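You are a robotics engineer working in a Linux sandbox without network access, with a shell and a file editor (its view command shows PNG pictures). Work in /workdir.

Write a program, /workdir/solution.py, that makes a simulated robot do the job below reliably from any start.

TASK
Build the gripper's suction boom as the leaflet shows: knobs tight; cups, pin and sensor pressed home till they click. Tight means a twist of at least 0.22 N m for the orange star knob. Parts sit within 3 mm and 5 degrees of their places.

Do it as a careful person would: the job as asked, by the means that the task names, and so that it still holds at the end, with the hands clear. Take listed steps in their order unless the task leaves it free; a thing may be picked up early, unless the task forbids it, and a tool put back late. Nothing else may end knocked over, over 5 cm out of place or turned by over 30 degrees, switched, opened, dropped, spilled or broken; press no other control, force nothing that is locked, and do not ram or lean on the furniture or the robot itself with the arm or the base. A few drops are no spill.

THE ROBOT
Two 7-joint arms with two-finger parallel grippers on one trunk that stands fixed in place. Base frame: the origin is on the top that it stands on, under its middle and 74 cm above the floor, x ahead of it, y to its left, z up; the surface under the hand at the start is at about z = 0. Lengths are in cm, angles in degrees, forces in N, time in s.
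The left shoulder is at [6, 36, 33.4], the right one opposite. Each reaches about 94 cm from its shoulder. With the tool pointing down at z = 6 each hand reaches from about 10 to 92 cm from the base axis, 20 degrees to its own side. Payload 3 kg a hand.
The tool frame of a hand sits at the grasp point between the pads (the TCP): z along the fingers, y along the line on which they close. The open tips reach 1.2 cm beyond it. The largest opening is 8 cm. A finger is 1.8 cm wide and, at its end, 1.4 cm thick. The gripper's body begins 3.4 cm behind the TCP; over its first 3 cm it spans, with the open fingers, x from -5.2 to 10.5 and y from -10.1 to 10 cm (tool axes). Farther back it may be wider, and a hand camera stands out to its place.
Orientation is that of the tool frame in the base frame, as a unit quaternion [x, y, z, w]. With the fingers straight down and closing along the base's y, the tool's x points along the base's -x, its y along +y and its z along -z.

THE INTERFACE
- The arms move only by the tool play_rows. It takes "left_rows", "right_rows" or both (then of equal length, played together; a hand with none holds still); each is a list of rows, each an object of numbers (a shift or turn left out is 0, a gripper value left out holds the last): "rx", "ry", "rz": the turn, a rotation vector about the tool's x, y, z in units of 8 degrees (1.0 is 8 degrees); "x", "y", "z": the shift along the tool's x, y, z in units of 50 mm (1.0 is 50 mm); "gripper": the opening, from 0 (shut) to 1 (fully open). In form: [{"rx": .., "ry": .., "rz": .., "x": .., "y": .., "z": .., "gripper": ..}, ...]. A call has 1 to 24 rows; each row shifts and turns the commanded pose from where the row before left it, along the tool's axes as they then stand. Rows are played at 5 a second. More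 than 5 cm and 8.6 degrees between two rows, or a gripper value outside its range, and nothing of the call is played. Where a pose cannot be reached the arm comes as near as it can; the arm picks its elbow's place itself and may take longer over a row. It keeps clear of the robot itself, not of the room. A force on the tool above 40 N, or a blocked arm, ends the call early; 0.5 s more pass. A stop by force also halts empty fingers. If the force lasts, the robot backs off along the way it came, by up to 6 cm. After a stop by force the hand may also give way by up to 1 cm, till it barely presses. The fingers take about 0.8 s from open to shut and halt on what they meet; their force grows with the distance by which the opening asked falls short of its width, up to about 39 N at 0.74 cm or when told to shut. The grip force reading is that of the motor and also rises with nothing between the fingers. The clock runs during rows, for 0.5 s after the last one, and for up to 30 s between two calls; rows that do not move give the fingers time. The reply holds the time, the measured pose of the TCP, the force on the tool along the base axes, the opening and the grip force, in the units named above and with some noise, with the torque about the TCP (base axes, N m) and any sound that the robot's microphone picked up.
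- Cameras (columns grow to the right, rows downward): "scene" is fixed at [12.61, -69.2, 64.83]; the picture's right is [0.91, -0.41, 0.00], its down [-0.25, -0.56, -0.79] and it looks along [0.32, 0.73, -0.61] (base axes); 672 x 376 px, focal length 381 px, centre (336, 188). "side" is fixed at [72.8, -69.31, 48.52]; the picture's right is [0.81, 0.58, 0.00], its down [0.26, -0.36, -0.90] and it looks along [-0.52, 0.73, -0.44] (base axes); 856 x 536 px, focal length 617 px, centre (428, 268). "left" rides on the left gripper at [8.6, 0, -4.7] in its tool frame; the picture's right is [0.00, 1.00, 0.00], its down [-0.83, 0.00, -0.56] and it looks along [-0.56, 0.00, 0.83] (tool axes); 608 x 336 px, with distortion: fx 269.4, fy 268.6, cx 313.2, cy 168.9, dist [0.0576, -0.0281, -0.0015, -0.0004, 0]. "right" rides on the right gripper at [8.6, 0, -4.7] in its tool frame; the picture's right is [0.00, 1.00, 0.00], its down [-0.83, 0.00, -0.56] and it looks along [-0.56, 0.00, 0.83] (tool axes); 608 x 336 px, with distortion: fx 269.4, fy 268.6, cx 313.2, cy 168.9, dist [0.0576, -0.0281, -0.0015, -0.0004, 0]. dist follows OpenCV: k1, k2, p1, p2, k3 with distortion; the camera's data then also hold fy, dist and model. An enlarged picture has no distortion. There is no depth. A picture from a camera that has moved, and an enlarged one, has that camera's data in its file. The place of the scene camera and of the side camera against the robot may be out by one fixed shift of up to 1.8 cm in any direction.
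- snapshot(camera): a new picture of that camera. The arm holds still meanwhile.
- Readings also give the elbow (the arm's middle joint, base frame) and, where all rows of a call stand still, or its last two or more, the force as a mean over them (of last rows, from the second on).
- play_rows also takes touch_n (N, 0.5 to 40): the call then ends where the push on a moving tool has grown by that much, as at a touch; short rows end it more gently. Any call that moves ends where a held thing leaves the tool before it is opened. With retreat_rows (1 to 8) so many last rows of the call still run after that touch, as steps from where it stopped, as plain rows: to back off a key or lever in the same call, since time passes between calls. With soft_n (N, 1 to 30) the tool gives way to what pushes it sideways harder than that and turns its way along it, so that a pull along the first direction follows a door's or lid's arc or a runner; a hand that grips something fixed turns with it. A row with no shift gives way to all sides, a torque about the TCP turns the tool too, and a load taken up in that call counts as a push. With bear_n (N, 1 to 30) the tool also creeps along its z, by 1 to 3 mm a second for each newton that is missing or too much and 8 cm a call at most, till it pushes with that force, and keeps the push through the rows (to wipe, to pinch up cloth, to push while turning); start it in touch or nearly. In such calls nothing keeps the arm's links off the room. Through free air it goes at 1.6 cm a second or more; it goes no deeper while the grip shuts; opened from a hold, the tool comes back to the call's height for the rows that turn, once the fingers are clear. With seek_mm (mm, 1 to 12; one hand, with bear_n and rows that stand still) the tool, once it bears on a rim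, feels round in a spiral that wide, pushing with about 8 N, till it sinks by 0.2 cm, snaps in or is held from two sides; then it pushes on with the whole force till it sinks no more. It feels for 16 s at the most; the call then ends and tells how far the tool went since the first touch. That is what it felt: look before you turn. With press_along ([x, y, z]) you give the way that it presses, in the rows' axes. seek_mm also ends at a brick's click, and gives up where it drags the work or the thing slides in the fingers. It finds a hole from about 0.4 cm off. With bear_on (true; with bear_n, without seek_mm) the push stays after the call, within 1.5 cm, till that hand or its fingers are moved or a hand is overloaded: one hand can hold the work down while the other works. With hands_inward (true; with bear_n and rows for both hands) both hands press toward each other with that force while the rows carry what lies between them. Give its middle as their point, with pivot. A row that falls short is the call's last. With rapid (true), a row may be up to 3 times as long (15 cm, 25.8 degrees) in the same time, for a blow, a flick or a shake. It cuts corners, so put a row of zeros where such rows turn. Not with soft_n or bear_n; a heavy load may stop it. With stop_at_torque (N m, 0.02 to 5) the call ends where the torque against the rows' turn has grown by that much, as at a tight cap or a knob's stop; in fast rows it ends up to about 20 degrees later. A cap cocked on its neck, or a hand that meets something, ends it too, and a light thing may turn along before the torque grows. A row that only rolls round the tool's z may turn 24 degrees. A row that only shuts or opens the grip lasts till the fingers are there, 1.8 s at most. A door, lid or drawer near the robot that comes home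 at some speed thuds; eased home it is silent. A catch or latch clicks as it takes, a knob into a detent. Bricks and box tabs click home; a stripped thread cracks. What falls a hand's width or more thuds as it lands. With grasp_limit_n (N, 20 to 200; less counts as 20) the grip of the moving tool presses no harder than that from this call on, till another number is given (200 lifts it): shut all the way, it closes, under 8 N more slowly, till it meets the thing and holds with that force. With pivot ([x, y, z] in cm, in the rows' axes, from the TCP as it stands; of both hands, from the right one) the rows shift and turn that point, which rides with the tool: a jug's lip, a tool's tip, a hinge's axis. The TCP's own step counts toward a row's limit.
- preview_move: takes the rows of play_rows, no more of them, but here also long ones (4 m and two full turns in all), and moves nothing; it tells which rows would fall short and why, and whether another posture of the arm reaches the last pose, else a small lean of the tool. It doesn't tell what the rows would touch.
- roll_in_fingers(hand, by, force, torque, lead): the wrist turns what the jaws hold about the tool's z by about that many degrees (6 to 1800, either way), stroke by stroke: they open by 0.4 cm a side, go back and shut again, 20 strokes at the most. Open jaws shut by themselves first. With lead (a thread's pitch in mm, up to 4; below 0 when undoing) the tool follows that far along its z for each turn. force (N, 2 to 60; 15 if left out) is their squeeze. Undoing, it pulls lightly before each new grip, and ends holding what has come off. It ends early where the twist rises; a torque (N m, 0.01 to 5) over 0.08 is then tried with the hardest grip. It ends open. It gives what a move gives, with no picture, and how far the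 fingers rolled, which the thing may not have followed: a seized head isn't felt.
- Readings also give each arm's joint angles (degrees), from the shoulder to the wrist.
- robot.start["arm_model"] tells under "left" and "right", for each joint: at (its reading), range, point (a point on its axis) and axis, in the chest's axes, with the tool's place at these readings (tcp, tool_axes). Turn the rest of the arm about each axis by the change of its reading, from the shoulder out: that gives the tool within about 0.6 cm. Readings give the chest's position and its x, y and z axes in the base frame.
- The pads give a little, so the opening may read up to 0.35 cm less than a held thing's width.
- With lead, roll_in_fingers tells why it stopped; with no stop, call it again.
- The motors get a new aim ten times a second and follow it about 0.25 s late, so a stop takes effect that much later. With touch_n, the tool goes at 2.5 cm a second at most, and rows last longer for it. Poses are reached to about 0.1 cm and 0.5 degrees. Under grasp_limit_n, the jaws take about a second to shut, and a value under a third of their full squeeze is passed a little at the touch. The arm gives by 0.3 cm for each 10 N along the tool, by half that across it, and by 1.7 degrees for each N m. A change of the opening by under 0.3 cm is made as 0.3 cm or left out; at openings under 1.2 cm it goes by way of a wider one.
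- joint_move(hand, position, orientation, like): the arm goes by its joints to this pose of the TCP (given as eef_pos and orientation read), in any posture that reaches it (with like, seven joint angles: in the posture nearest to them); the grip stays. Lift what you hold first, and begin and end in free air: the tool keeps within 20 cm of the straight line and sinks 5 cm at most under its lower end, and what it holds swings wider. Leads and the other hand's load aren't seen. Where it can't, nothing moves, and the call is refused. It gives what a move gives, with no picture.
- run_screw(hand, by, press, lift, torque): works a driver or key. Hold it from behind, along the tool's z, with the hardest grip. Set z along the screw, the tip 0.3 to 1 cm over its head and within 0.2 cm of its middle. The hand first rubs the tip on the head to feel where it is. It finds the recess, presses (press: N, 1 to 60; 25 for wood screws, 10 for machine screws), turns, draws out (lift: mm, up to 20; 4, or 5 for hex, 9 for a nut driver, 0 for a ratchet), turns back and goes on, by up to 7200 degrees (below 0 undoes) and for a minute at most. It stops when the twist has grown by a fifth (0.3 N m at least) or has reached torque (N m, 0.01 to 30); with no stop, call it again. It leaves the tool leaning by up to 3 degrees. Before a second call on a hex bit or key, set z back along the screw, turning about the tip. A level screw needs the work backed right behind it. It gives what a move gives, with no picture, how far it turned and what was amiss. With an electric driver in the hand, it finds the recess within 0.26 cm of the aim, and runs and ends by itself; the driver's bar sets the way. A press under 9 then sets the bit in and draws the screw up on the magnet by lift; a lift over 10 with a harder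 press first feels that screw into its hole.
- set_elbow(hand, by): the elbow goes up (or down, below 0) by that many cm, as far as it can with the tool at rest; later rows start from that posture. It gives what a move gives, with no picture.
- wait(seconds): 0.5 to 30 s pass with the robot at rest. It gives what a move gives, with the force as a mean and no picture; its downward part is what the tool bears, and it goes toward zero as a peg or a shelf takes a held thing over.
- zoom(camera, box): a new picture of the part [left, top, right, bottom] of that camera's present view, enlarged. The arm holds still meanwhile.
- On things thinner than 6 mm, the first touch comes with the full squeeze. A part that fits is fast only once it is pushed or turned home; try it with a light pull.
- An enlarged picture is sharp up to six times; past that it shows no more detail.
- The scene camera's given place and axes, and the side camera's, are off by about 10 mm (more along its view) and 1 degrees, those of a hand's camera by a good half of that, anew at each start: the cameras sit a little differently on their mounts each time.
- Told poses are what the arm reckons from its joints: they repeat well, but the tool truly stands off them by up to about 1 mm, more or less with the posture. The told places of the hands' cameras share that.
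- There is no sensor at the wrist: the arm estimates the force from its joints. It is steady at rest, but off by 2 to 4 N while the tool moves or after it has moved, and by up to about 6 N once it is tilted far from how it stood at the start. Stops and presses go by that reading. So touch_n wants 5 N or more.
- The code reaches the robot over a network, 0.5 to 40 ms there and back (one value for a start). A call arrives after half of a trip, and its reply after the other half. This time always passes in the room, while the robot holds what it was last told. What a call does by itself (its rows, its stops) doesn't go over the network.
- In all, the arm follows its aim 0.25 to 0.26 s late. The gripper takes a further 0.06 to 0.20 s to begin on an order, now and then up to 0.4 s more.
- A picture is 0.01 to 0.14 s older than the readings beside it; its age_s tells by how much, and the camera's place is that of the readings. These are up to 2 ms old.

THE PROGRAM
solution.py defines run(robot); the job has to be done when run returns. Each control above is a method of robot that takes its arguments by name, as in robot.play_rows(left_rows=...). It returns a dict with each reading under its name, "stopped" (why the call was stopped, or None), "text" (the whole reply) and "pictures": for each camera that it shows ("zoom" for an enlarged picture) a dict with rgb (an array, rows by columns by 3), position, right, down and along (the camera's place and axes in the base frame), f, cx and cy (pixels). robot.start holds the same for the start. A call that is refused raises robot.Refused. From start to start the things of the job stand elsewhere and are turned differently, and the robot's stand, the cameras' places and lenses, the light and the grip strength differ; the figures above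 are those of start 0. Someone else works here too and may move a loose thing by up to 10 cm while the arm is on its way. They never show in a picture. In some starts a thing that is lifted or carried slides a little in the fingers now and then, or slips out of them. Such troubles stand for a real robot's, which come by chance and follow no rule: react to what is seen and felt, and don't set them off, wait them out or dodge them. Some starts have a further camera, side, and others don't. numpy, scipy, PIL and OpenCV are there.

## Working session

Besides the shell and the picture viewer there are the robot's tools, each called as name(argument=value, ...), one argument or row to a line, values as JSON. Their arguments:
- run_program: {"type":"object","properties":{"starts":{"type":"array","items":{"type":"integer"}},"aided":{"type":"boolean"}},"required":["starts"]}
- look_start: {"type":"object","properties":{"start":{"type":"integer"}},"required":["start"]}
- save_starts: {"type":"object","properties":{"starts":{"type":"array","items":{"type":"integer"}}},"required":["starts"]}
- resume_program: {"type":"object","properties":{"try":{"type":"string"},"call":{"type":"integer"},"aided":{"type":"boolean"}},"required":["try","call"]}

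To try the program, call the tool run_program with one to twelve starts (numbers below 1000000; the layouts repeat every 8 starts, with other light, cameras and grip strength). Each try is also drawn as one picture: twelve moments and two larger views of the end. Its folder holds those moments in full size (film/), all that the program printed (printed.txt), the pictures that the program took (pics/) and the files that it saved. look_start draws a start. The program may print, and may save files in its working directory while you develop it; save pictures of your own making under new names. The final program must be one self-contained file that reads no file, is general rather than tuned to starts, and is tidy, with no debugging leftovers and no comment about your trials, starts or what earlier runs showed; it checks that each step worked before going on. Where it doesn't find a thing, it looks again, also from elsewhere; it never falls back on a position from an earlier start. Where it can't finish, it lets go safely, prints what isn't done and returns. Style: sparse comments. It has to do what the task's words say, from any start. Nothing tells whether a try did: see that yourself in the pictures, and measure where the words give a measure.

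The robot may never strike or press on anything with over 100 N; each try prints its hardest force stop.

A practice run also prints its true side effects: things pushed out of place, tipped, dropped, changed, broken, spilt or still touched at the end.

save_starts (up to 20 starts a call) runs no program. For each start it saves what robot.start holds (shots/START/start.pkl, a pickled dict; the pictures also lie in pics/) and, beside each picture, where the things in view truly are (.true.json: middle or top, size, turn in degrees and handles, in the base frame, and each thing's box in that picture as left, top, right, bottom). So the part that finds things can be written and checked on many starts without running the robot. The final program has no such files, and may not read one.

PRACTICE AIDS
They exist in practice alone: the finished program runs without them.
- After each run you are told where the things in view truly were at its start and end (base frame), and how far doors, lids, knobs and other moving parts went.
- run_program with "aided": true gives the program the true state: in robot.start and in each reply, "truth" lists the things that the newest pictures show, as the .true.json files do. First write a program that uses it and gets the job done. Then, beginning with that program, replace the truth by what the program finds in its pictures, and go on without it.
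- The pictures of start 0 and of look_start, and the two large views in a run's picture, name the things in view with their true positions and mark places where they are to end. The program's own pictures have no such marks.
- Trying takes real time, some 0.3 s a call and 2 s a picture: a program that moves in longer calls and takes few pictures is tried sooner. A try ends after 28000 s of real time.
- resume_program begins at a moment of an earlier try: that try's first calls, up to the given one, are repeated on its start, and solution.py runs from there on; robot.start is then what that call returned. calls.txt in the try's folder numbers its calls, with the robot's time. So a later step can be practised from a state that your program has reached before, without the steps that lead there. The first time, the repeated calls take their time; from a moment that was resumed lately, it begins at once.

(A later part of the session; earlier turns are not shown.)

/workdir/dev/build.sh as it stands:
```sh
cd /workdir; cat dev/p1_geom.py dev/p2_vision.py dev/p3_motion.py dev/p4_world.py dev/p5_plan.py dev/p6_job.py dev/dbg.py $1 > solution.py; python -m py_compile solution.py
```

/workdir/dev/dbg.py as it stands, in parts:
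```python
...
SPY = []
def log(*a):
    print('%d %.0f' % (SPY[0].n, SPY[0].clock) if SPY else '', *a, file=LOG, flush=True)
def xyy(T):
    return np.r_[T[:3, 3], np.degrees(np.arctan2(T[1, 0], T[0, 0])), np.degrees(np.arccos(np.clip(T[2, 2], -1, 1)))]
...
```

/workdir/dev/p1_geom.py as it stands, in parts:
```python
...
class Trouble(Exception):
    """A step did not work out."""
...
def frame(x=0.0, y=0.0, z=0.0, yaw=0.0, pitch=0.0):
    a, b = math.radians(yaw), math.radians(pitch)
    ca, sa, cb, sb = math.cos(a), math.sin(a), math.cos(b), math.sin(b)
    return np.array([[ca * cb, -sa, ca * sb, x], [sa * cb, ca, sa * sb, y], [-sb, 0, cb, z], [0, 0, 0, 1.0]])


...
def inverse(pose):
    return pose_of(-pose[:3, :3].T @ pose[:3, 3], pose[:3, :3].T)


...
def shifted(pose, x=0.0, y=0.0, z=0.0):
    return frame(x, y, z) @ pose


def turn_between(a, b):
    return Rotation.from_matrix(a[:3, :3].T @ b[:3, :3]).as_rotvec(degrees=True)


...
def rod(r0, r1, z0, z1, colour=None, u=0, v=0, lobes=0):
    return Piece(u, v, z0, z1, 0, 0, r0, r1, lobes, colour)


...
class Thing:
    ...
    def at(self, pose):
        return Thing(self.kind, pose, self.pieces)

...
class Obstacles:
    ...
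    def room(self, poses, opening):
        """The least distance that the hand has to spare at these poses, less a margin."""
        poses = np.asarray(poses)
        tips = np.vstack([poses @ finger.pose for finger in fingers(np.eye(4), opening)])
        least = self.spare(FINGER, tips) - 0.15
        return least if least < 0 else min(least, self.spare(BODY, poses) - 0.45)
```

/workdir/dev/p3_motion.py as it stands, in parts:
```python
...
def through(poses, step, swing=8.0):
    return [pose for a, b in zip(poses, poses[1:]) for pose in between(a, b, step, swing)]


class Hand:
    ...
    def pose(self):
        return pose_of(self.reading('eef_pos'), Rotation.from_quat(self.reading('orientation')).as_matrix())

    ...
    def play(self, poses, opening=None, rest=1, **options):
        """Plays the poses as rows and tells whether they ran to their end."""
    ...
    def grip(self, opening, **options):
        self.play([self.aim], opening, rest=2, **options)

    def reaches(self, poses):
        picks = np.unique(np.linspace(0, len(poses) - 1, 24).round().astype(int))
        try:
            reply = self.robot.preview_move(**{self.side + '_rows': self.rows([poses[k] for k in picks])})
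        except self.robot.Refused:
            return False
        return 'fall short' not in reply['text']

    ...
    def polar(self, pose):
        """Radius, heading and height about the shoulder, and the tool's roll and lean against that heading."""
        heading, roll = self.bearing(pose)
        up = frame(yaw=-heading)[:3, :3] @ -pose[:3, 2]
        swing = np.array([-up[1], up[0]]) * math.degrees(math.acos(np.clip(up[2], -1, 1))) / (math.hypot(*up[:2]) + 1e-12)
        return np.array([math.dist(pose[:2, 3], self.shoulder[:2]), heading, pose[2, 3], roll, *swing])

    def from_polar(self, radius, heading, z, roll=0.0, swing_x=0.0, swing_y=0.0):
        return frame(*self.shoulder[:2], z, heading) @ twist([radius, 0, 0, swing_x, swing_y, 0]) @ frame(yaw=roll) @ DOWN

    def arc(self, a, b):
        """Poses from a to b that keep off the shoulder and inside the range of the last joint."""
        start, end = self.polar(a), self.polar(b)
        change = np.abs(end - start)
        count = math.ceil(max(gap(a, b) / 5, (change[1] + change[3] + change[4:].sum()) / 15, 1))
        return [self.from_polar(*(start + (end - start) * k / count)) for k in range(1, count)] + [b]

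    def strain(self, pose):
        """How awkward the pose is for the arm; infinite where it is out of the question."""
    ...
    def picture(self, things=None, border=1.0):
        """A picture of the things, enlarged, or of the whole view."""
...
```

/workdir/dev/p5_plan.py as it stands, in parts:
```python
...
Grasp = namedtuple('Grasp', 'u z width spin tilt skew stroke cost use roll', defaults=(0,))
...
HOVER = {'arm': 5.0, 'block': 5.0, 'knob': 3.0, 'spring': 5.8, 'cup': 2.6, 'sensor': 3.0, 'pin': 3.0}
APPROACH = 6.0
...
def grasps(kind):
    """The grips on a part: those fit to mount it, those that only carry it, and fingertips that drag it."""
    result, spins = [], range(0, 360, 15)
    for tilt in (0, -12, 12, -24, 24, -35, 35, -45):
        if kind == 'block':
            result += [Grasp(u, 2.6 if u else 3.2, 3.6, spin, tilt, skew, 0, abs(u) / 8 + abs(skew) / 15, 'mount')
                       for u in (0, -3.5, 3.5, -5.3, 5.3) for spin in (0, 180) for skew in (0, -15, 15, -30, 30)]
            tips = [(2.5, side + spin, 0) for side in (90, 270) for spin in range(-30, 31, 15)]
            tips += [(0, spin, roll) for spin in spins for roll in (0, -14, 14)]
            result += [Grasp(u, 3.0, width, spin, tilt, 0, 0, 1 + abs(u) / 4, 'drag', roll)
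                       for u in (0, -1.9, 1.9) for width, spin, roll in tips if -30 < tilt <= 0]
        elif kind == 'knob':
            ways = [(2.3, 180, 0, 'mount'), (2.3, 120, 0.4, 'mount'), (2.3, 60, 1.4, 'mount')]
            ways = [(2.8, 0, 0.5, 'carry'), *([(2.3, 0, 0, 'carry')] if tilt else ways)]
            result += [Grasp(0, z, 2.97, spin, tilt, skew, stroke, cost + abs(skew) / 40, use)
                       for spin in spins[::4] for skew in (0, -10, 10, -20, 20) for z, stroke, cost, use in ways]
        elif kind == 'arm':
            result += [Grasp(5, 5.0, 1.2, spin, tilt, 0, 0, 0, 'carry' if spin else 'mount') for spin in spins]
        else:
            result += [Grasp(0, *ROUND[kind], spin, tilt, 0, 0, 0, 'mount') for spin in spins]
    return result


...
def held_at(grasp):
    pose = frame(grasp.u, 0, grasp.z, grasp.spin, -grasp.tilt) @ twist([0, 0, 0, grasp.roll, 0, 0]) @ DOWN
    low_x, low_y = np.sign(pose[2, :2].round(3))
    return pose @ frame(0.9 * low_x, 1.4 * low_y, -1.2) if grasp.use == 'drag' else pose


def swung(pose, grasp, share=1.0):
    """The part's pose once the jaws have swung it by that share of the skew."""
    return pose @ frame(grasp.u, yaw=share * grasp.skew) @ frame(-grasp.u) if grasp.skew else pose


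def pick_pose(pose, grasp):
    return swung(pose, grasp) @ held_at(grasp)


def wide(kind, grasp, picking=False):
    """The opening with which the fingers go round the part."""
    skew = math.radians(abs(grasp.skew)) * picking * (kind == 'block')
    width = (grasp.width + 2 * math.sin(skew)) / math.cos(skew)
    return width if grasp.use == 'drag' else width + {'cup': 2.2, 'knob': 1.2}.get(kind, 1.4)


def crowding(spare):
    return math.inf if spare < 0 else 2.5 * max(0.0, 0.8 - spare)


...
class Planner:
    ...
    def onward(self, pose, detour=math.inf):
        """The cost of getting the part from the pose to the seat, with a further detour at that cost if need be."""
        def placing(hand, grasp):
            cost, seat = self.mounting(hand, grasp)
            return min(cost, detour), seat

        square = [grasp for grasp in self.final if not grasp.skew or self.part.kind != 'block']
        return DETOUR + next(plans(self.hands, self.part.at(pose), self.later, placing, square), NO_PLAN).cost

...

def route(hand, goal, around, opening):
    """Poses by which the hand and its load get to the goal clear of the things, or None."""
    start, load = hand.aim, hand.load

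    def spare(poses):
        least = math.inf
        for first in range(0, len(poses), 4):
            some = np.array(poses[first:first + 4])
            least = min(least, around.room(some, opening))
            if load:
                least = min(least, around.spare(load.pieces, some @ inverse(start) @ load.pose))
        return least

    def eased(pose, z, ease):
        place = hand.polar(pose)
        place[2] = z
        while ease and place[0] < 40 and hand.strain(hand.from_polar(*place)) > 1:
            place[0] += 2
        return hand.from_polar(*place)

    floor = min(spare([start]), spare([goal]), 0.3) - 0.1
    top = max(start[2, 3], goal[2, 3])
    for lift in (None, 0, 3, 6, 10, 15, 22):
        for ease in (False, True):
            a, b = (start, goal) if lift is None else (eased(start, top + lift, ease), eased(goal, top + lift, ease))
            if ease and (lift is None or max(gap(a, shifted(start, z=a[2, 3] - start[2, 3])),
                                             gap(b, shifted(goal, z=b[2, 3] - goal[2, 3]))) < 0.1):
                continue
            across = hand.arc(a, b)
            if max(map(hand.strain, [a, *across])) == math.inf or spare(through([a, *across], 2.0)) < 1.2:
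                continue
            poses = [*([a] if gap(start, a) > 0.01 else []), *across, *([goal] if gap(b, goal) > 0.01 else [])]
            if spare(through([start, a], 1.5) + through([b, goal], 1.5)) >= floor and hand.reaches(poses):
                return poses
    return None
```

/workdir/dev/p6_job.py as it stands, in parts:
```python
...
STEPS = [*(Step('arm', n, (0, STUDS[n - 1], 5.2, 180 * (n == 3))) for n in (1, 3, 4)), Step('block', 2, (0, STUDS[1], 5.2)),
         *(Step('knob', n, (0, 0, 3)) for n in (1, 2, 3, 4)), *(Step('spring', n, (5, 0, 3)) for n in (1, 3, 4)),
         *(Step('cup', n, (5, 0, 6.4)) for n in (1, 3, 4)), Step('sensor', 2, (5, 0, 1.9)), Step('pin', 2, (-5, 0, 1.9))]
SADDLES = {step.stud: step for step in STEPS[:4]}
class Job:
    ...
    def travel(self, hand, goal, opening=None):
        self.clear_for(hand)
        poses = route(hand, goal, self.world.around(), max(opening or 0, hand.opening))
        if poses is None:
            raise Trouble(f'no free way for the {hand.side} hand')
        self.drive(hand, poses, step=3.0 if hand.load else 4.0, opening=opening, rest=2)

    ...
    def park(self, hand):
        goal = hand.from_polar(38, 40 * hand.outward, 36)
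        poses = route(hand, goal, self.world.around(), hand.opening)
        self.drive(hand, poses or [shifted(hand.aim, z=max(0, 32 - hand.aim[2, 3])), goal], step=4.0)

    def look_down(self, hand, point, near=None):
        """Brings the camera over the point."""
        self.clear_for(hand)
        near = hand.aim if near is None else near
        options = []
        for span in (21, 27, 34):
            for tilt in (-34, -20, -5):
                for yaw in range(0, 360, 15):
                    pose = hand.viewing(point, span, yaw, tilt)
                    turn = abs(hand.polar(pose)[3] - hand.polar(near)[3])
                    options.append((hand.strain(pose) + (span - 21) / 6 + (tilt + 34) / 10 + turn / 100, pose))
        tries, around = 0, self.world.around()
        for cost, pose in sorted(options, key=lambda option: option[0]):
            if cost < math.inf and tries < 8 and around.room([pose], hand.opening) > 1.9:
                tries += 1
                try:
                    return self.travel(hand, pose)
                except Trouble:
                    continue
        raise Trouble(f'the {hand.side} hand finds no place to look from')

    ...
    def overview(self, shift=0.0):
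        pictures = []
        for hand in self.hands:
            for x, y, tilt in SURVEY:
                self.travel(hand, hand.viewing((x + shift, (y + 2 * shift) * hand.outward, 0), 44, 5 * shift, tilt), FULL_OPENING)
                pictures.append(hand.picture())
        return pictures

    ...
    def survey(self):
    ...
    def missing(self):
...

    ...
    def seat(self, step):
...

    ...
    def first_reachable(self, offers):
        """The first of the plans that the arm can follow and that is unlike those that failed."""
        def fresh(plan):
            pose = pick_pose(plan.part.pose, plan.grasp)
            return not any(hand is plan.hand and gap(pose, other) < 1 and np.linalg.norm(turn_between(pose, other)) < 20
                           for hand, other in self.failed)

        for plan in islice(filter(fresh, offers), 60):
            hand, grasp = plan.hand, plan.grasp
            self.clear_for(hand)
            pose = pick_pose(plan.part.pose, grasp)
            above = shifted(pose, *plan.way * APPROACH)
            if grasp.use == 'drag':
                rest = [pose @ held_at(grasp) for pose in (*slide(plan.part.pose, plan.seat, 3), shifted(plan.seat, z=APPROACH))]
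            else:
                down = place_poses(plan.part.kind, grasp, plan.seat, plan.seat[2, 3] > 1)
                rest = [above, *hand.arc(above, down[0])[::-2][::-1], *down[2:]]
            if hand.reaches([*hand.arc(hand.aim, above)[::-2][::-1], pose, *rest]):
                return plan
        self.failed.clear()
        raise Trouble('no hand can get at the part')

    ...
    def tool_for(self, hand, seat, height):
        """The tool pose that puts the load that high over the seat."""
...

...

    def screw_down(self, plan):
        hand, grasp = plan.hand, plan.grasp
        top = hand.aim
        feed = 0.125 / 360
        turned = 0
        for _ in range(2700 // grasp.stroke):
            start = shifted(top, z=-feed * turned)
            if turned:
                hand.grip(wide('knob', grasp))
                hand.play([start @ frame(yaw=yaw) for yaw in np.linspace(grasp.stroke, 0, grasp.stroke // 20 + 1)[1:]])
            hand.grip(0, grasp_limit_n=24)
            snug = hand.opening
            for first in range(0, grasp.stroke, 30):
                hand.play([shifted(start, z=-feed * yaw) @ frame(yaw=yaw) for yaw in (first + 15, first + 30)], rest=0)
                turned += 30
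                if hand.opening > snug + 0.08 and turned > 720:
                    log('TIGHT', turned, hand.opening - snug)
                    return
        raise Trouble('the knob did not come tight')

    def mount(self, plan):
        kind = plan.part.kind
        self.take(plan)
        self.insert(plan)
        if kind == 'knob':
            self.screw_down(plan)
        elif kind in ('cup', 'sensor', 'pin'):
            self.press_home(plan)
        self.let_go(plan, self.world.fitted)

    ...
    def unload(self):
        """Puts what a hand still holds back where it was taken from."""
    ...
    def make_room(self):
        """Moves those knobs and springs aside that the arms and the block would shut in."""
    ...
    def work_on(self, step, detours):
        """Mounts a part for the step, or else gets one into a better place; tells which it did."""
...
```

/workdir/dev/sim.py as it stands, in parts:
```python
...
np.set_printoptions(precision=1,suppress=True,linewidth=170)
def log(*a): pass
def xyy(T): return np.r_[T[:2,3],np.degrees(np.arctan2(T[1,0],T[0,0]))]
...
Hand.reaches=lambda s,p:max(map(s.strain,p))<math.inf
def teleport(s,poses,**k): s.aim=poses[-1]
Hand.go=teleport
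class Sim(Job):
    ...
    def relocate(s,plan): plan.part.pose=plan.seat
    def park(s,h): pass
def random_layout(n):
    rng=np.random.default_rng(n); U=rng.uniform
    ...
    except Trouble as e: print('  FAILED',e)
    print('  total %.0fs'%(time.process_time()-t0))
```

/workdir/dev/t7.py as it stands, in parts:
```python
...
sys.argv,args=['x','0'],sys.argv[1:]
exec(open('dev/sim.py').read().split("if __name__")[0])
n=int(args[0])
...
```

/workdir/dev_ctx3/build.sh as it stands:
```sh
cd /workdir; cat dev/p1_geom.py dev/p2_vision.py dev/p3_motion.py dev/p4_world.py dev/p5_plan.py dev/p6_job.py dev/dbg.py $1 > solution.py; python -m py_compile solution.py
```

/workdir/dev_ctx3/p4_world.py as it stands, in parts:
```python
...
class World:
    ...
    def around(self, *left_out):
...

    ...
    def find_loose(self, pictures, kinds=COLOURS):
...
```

View /workdir/tmp/a.png

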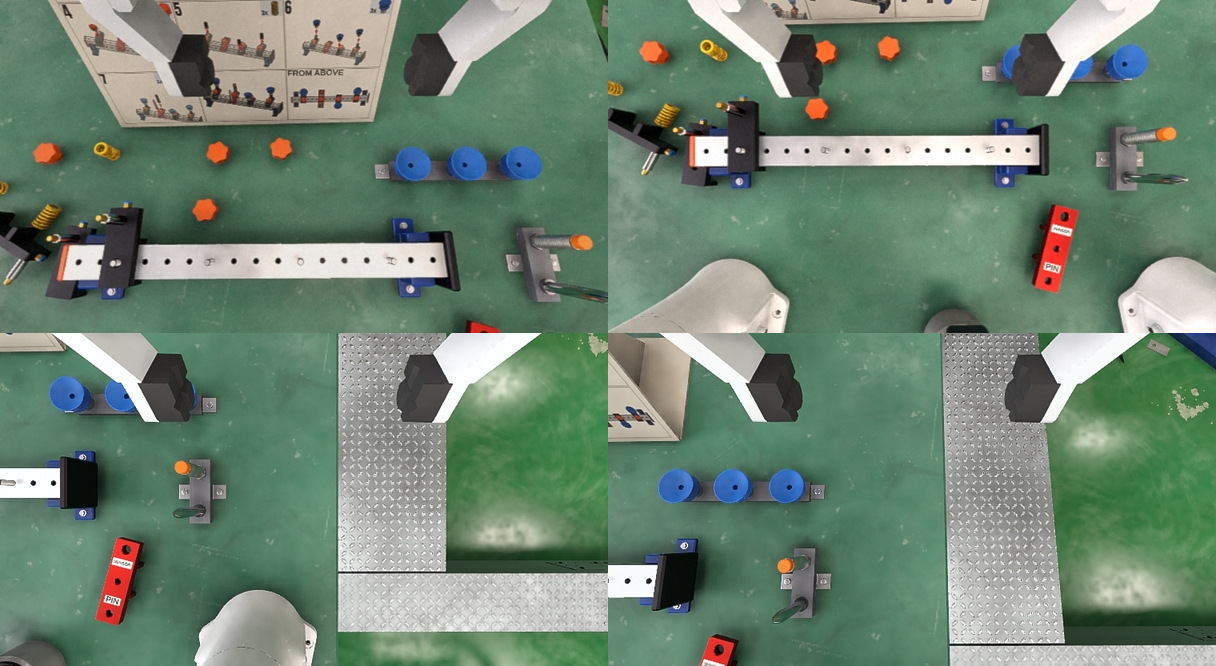

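```bash
cd /workdir; python - <<'E'
p=open('dev/p5_plan.py').read()
p=p[:p.index("def route(")]+'''def route(hand, goal, around, opening):
    """Poses by which the hand and its load get to the goal clear of the things, low down if that can be; or None."""
    start, load = hand.aim, hand.load
    rng = np.random.default_rng(0)

    def spare(poses):
        least = around.room(poses, opening)
        return min(least, around.spare(load.pieces, np.array(poses) @ inverse(start) @ load.pose)) if load else least

    floors = [(end, min(spare([end]), 0.3) - 0.1) for end in (start, goal)]

    def margin(pose):
        return min(1.2, *(floor + 0.25 * max(math.dist(pose[:2, 3], end[:2, 3]), np.linalg.norm(turn_between(pose, end)) / 8)
                          for end, floor in floors))

    def clear(a, b):
        poses = through([a, *hand.arc(a, b)], 1.5)
        chunks = [poses[first:first + 2] for first in range(0, len(poses), 2)]
        return (max(map(hand.strain, poses[:-1]), default=0) < math.inf
                and all(spare(some) >= min(map(margin, some)) for some in chunks[::2] + chunks[1::2]))

    def stations(end, scatter):
        """Poses near one end through which the way may lead, with their costs."""
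        for lift in (0, 3, 6, 10, 15, 22):
            for _ in range(8 if scatter else 1):
                change = scatter * rng.normal(size=6) * rng.integers(2, size=6)
                place = hand.polar(end) + change * (4, 7, 0, 25, 10, 10)
                place[2] = max(start[2, 3], goal[2, 3]) + lift
                while place[0] < 40 and hand.strain(hand.from_polar(*place)) > 2 and (scatter or lift):
                    place[0] += 2
                station = hand.from_polar(*place)
                if hand.strain(station) < math.inf and clear(*((end, station) if end is start else (station, end))):
                    yield lift + np.abs(change).sum() + hand.strain(station), station

    def ways():
        yield [start, goal]
        for scatter in (0, 1, 2):
            pairs = product(list(stations(start, scatter)), list(stations(goal, scatter)))
            for (_, a), (_, b) in sorted(pairs, key=lambda pair: pair[0][0] + pair[1][0])[:150]:
                yield [start, a, b, goal]

    previews = 0
    for way in ways():
        if clear(*way[len(way) // 2 - 1:][:2]):
            poses = [pose for a, b in zip(way, way[1:]) if not np.allclose(a, b, atol=0.01) for pose in hand.arc(a, b)] or [goal]
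            if hand.reaches(poses):
                return poses
            previews += 1
            if previews > 25:
                break
    log('NO ROUTE', previews, dump((hand.side, start, goal, load, around.things, opening)))
    return None
'''
p=p.replace("""    return math.inf if spare < 0 else 2.5 * max(0.0, 0.8 - spare)""","""    return math.inf if spare < 0 else 2.5 * max(0.0, 0.8 - spare) + 15 * max(0.0, 0.2 - spare)""")
p=p.replace("""            result += [Grasp(0, z, 2.97, spin, tilt, skew, stroke, cost + abs(skew) / 40, use)
                       for spin in spins[::4] for skew in (0, -10, 10, -20, 20) for z, stroke, cost, use in ways]""",
"""            result += [Grasp(0, z, {0: 2.97, 10: 3.18, 20: 3.32}[abs(off)], spin + off, tilt, 0, stroke, cost + abs(off) / 15, use)
                       for spin in spins[::4] for off in (0, -10, 10, -20, 20) for z, stroke, cost, use in ways]""")
p=p.replace("""    skew = math.radians(abs(grasp.skew)) * picking * (kind == 'block')""","""    skew = math.radians(abs(grasp.skew)) * picking""")
p=p.replace("""square = [grasp for grasp in self.final if not grasp.skew or self.part.kind != 'block']""","""square = [grasp for grasp in self.final if not grasp.skew]""")
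open('dev/p5_plan.py','w').write(p)
j=open('dev/p6_job.py').read()
old=j[j.index("    def screw_down"):j.index("    def mount(")]
new='''    def screw_down(self, plan):
        """Turns the knob stroke by stroke until it twists the jaws apart."""
        hand, grasp = plan.hand, plan.grasp
        top, feed = hand.aim, 0.125 / 360
        turned, stroke = 0, grasp.stroke - (30 - grasp.spin) % 60 + 30
        while turned < 2700:
            start = shifted(top, z=-feed * turned)
            if turned:
                hand.grip(wide('knob', grasp))
                hand.play([start @ frame(yaw=yaw) for yaw in np.linspace(stroke, 0, stroke // 20 + 2)[1:]])
                stroke = grasp.stroke
            hand.grip(0, grasp_limit_n=24)
            snug = hand.opening
            for yaws in np.linspace(0, stroke, 2 * math.ceil(stroke / 30) + 1)[1:].reshape(-1, 2):
                hand.play([shifted(start, z=-feed * yaw) @ frame(yaw=yaw) for yaw in yaws], rest=0)
                if hand.opening > snug + 0.08 and turned > 720:
                    log('TIGHT', turned + yaws[1], hand.opening - snug)
                    return
            turned += stroke
        raise Trouble('the knob did not come tight')

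'''
j=j.replace(old,new)
open('dev/p6_job.py','w').write(j)
d=open('dev/dbg.py').read()
d=d.replace("def xyy(T):","""def dump(x):
    def plain(v):
        if isinstance(v, Thing): return ('T', v.kind, v.pose, [tuple(q) for q in v.pieces])
        return [plain(w) for w in v] if isinstance(v, (list, tuple)) else v
    name = 'd%04d.pkl' % SPY[0].n
    pickle.dump(plain(x), open(name, 'wb')); return name
def xyy(T):""")
open('dev/dbg.py','w').write(d)
s=open('dev/sim.py').read()
s=s.replace("def log(*a): pass","def log(*a):\n    if a[0] in ('NO ROUTE','TROUBLE'): print('  ',*a)\ndef dump(x): return ''")
s=s.replace("        return plan\n","""        s.look_down(plan.hand,plan.part.pose[:3,3]); h=plan.hand; s.travel(h,shifted(pick_pose(plan.part.pose,g),*plan.way*APPROACH),wide(plan.part.kind,g,True))
        if g.use!='drag':
            s.world.loose.remove(plan.part); h.load=plan.part.at(shifted(swung(plan.part.pose,g),*plan.way*APPROACH))
            try: s.travel(h,s.tool_for(h,plan.seat,HOVER[plan.part.kind] if mounting else 3))
            finally: h.load=None; s.world.loose.append(plan.part)
            h.aim=shifted(plan.seat@held_at(g),z=5)
        return plan
""")
s=s.replace("def teleport(s,poses,**k): s.aim=poses[-1]","def teleport(s,poses,opening=None,**k):\n    s.aim=poses[-1]; s.op=s.op if opening is None else opening\n    if s.load: TOPS.append(round(max(p[2,3] for p in poses)))\nTOPS=[]; Hand.op=8; Hand.opening=property(lambda s:s.op)")
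s=s.replace("print('  total %.0fs'%(time.process_time()-t0))","print('  total %.0fs'%(time.process_time()-t0),TOPS); TOPS.clear()").replace("    def park(s,h): pass\n","")
open('dev/sim.py','w').write(s)
E
export OMP_NUM_THREADS=1 OPENBLAS_NUM_THREADS=1
timeout 550 python -u dev/sim.py 0 0 1 2 3 > tmp/a.txt 2>&1 & timeout 550 python -u dev/sim.py 0 4 5 6 7 > tmp/b.txt 2>&1; wait; cat tmp/a.txt tmp/b.txt | grep -v 'knob . STAGE\|arm . STAGE'
```

```text
L 0 [0. 0.] [ 26.  -28.3  -1. ]
  block l DRAG c10.1 u1.9 sp240 ti-12 sk0 st0 ro0 w2.5 [ 26.  -28.3  -1. ] [ 29.  -28.4  59. ] 8s
  block l M c3.4 u3.5 sp180 ti-24 sk0 st0 ro0 w3.6 [ 29.  -28.4  59. ]  0s
  total 16s [7, 8, 15, 21, 10, 15, 19, 14, 14, 14, 16, 16, 16, 16, 17, 17, 17, 22, 32]
L 1 [-5. 15.] [ 24.  -10.5 -24. ]
  arm l M c4.1 u5 sp0 ti-45 sk0 st0 ro0 w1.2 [24.5 48.1 11. ]  0s
  block l DRAG c6.6 u0 sp300 ti-12 sk0 st0 ro0 w2.5 [ 24.  -10.5 -24. ] [ 30.4 -13.3 -44. ] 8s
  block r M c2.9 u0 sp180 ti0 sk0 st0 ro0 w3.6 [ 30.4 -13.3 -44. ]  0s
  knob r M c4.0 u0 sp0 ti0 sk0 st60 ro0 w2.97 [ 37.  16. 140.]  0s
  total 16s [8, 11, 15, 8, 15, 30, 21, 19, 24, 14, 14, 28, 16, 16, 16, 17, 17, 17, 22, 32]
L 2 [0. 0.] [ 28.7 -28.5   5. ]
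  block l DRAG c9.5 u1.9 sp240 ti-12 sk0 st0 ro0 w2.5 [ 28.7 -28.5   5. ] [ 30.1 -29.1  45. ] 8s
  block l M c2.8 u0 sp180 ti0 sk0 st0 ro0 w3.6 [ 30.1 -29.1  45. ]  0s
  knob l M c4.0 u0 sp200 ti0 sk0 st60 ro0 w3.32 [44. -7. 30.]  0s
  knob r M c5.1 u0 sp160 ti0 sk0 st60 ro0 w3.32 [38.8  0.6 10. ]  1s
  total 16s [12, 12, 8, 15, 21, 21, 19, 16, 20, 14, 16, 16, 16, 22, 17, 17, 17, 22, 32]
L 3 [ 0. 10.] [ 15.3 -15.1 -15. ]
  block l M c5.1 u-3.5 sp0 ti-24 sk0 st0 ro0 w3.6 [ 15.3 -15.1 -15. ]  30s
  total 35s [9, 15, 21, 10, 15, 19, 16, 14, 14, 16, 16, 16, 16, 17, 17, 17, 26, 27]
L 4 [0. 5.] [ 26.1 -22.2 -21. ]
  arm l M c3.7 u5 sp0 ti-24 sk0 st0 ro0 w1.2 [16.9 50.2 -7. ]  0s
  block l DRAG c6.1 u0 sp270 ti-12 sk0 st0 ro0 w2.5 [ 26.1 -22.2 -21. ] [ 27.2 -19.4 -21. ] 12s
  block r M c2.9 u-5.3 sp180 ti-45 sk0 st0 ro0 w3.6 [ 27.2 -19.4 -21. ]  0s
  knob r M c3.7 u0 sp120 ti0 sk0 st60 ro0 w2.97 [38.8  5.2 47. ]  0s
  total 22s [23, 14, 14, 15, 21, 10, 15, 19, 16, 16, 24, 16, 16, 16, 16, 17, 17, 17, 22, 32]
L 5 [  0. -10.] [ 28.1 -38.5  -6. ]
  block r DRAG c14.0 u-1.9 sp300 ti-24 sk0 st0 ro-14 w0 [ 28.1 -38.5  -6. ] [ 32.7 -36.5  -6. ] 5s
  block r STAGE c8.1 u5.3 sp0 ti0 sk0 st0 ro0 w3.6 [ 32.7 -36.5  -6. ] [14. -7.  0.] 8s
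  block r M c2.4 u0 sp180 ti0 sk0 st0 ro0 w3.6 [14. -7.  0.]  0s
  knob l M c5.0 u0 sp160 ti0 sk0 st120 ro0 w3.32 [41.5 12.4  7. ]  1s
  total 20s [14, 15, 21, 13, 15, 19, 13, 16, 14, 14, 16, 16, 16, 16, 17, 17, 17, 19, 32]
L 6 [  0. -10.] [ 32.3 -33.4   2. ]
  block r DRAG c11.5 u1.9 sp300 ti-24 sk0 st0 ro0 w2.5 [ 32.3 -33.4   2. ] [ 32.4 -36.4   2. ] 4s
  block r STAGE c8.9 u3.5 sp0 ti-12 sk0 st0 ro0 w3.6 [ 32.4 -36.4   2. ] [14. -7.  0.] 7s
  block r M c2.4 u0 sp180 ti0 sk0 st0 ro0 w3.6 [14. -7.  0.]  0s
  total 17s [8, 14, 15, 21, 21, 19, 13, 14, 14, 14, 16, 16, 16, 16, 17, 17, 17, 19, 32]
L 7 [0. 0.] [ 28.5 -27.2  22. ]
   TROUBLE the left hand finds no place to look from
   TROUBLE the left hand finds no place to look from
   TROUBLE the left hand finds no place to look from
   TROUBLE the left hand finds no place to look from
   TROUBLE the left hand finds no place to look from
   TROUBLE the left hand finds no place to look from
   TROUBLE the left hand finds no place to look from
   TROUBLE the left hand finds no place to look from
   TROUBLE the left hand finds no place to look from
   TROUBLE the left hand finds no place to look from
  FAILED the left hand finds no place to look from
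  total 5s [7, 7, 8, 15, 21]
```

```bash
cd /workdir; python - <<'E'
j=open('dev/p6_job.py').read()
j=j.replace("grasp.stroke - (30 - grasp.spin) % 60 + 30","grasp.stroke - grasp.spin % 60")
j=j.replace("""            for tilt in (-34, -20, -5):""","""            for tilt in (-48, -34, -20, -5, 10):""").replace("(tilt + 34) / 10","abs(tilt + 34) / 10").replace("around.room([pose], hand.opening) > 1.9","around.room([pose], hand.opening) > 1.2")
open('dev/p6_job.py','w').write(j)
E
cat > dev/x4.py <<'E'

def _search(self):
    if self.missing() and getattr(self, 'seen', None) != (self.missing(), len(self.world.loose) + len(self.world.fitted)):
        pictures = self.overview(0)
        self.world.loose = [t for t in self.world.loose if t.kind in ('pin', 'sensor')]
        self.world.find_loose(pictures)
        for t in {t['name'] + str(t['centre']): t for p in pictures for t in p.truth or []}.values():
            if t['tilt'] > 8:
                log('FALLEN', t)
                hand = self.hands[t['centre'][1] < 0]
                for near in (None, 1):
                    try:
                        self.look_down(hand, t['centre'], near and hand.aim @ frame(yaw=120)); hand.picture([Thing('', frame(*t['centre']), (rod(5, 5, 0, 0.1),))])
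                    except Trouble: pass
                self.world.fixed.append(Thing('junk', frame(*t['centre'][:2]), (rod(max(t['size']) / 2, max(t['size']) / 2, 0, round(t['foot_top_z'][1])),)))
        self.seen = (self.missing(), len(self.world.loose) + len(self.world.fitted))
def _build(self):
    self.survey()
    Job.search = _search
    self.make_room()
    for step in STEPS:
        detours = 0
        if step not in SADDLES.values() and SADDLES[step.stud] not in self.mounted: continue
        for attempt in range(6):
            try:
                if self.work_on(step, detours):
                    log('STEP OK', step); self.failed.clear(); break
                detours += 1
            except Trouble as trouble:
                log('TROUBLE', trouble); self.measured = None; self.unload()
        else:
            print('skipped', step[:2])
Job.build = _build
E
export OMP_NUM_THREADS=1 OPENBLAS_NUM_THREADS=1; timeout 550 python -u dev/sim.py 0 7; sh dev/build.sh dev/x4.py
```

```text
L 7 [0. 0.] [ 28.5 -27.2  22. ]
  knob l STAGE c5.3 u0 sp310 ti-35 sk0 st0 ro0 w3.18 [33.6 14.2 49. ] [ 44.  13. -40.] 1s
  knob l STAGE c4.4 u0 sp170 ti12 sk0 st0 ro0 w3.18 [36.4  7.8 23. ] [42.  1. 40.] 1s
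  knob l STAGE c3.1 u0 sp180 ti12 sk0 st0 ro0 w2.97 [36.8 -7.4  4. ] [46. -7. 60.] 1s
  arm l STAGE c6.0 u5 sp60 ti-45 sk0 st0 ro0 w1.2 [19.4 30.  -1. ] [ 36.  43. -60.] 0s
  block l DRAG c8.9 u1.9 sp240 ti-12 sk0 st0 ro0 w2.5 [ 28.5 -27.2  22. ] [ 29.1 -28.6  62. ] 6s
  block l M c3.3 u3.5 sp180 ti-24 sk0 st0 ro0 w3.6 [ 29.1 -28.6  62. ]  0s
  total 15s [7, 7, 8, 15, 21, 9, 15, 19, 14, 14, 14, 16, 16, 16, 16, 17, 17, 17, 22, 32]
```

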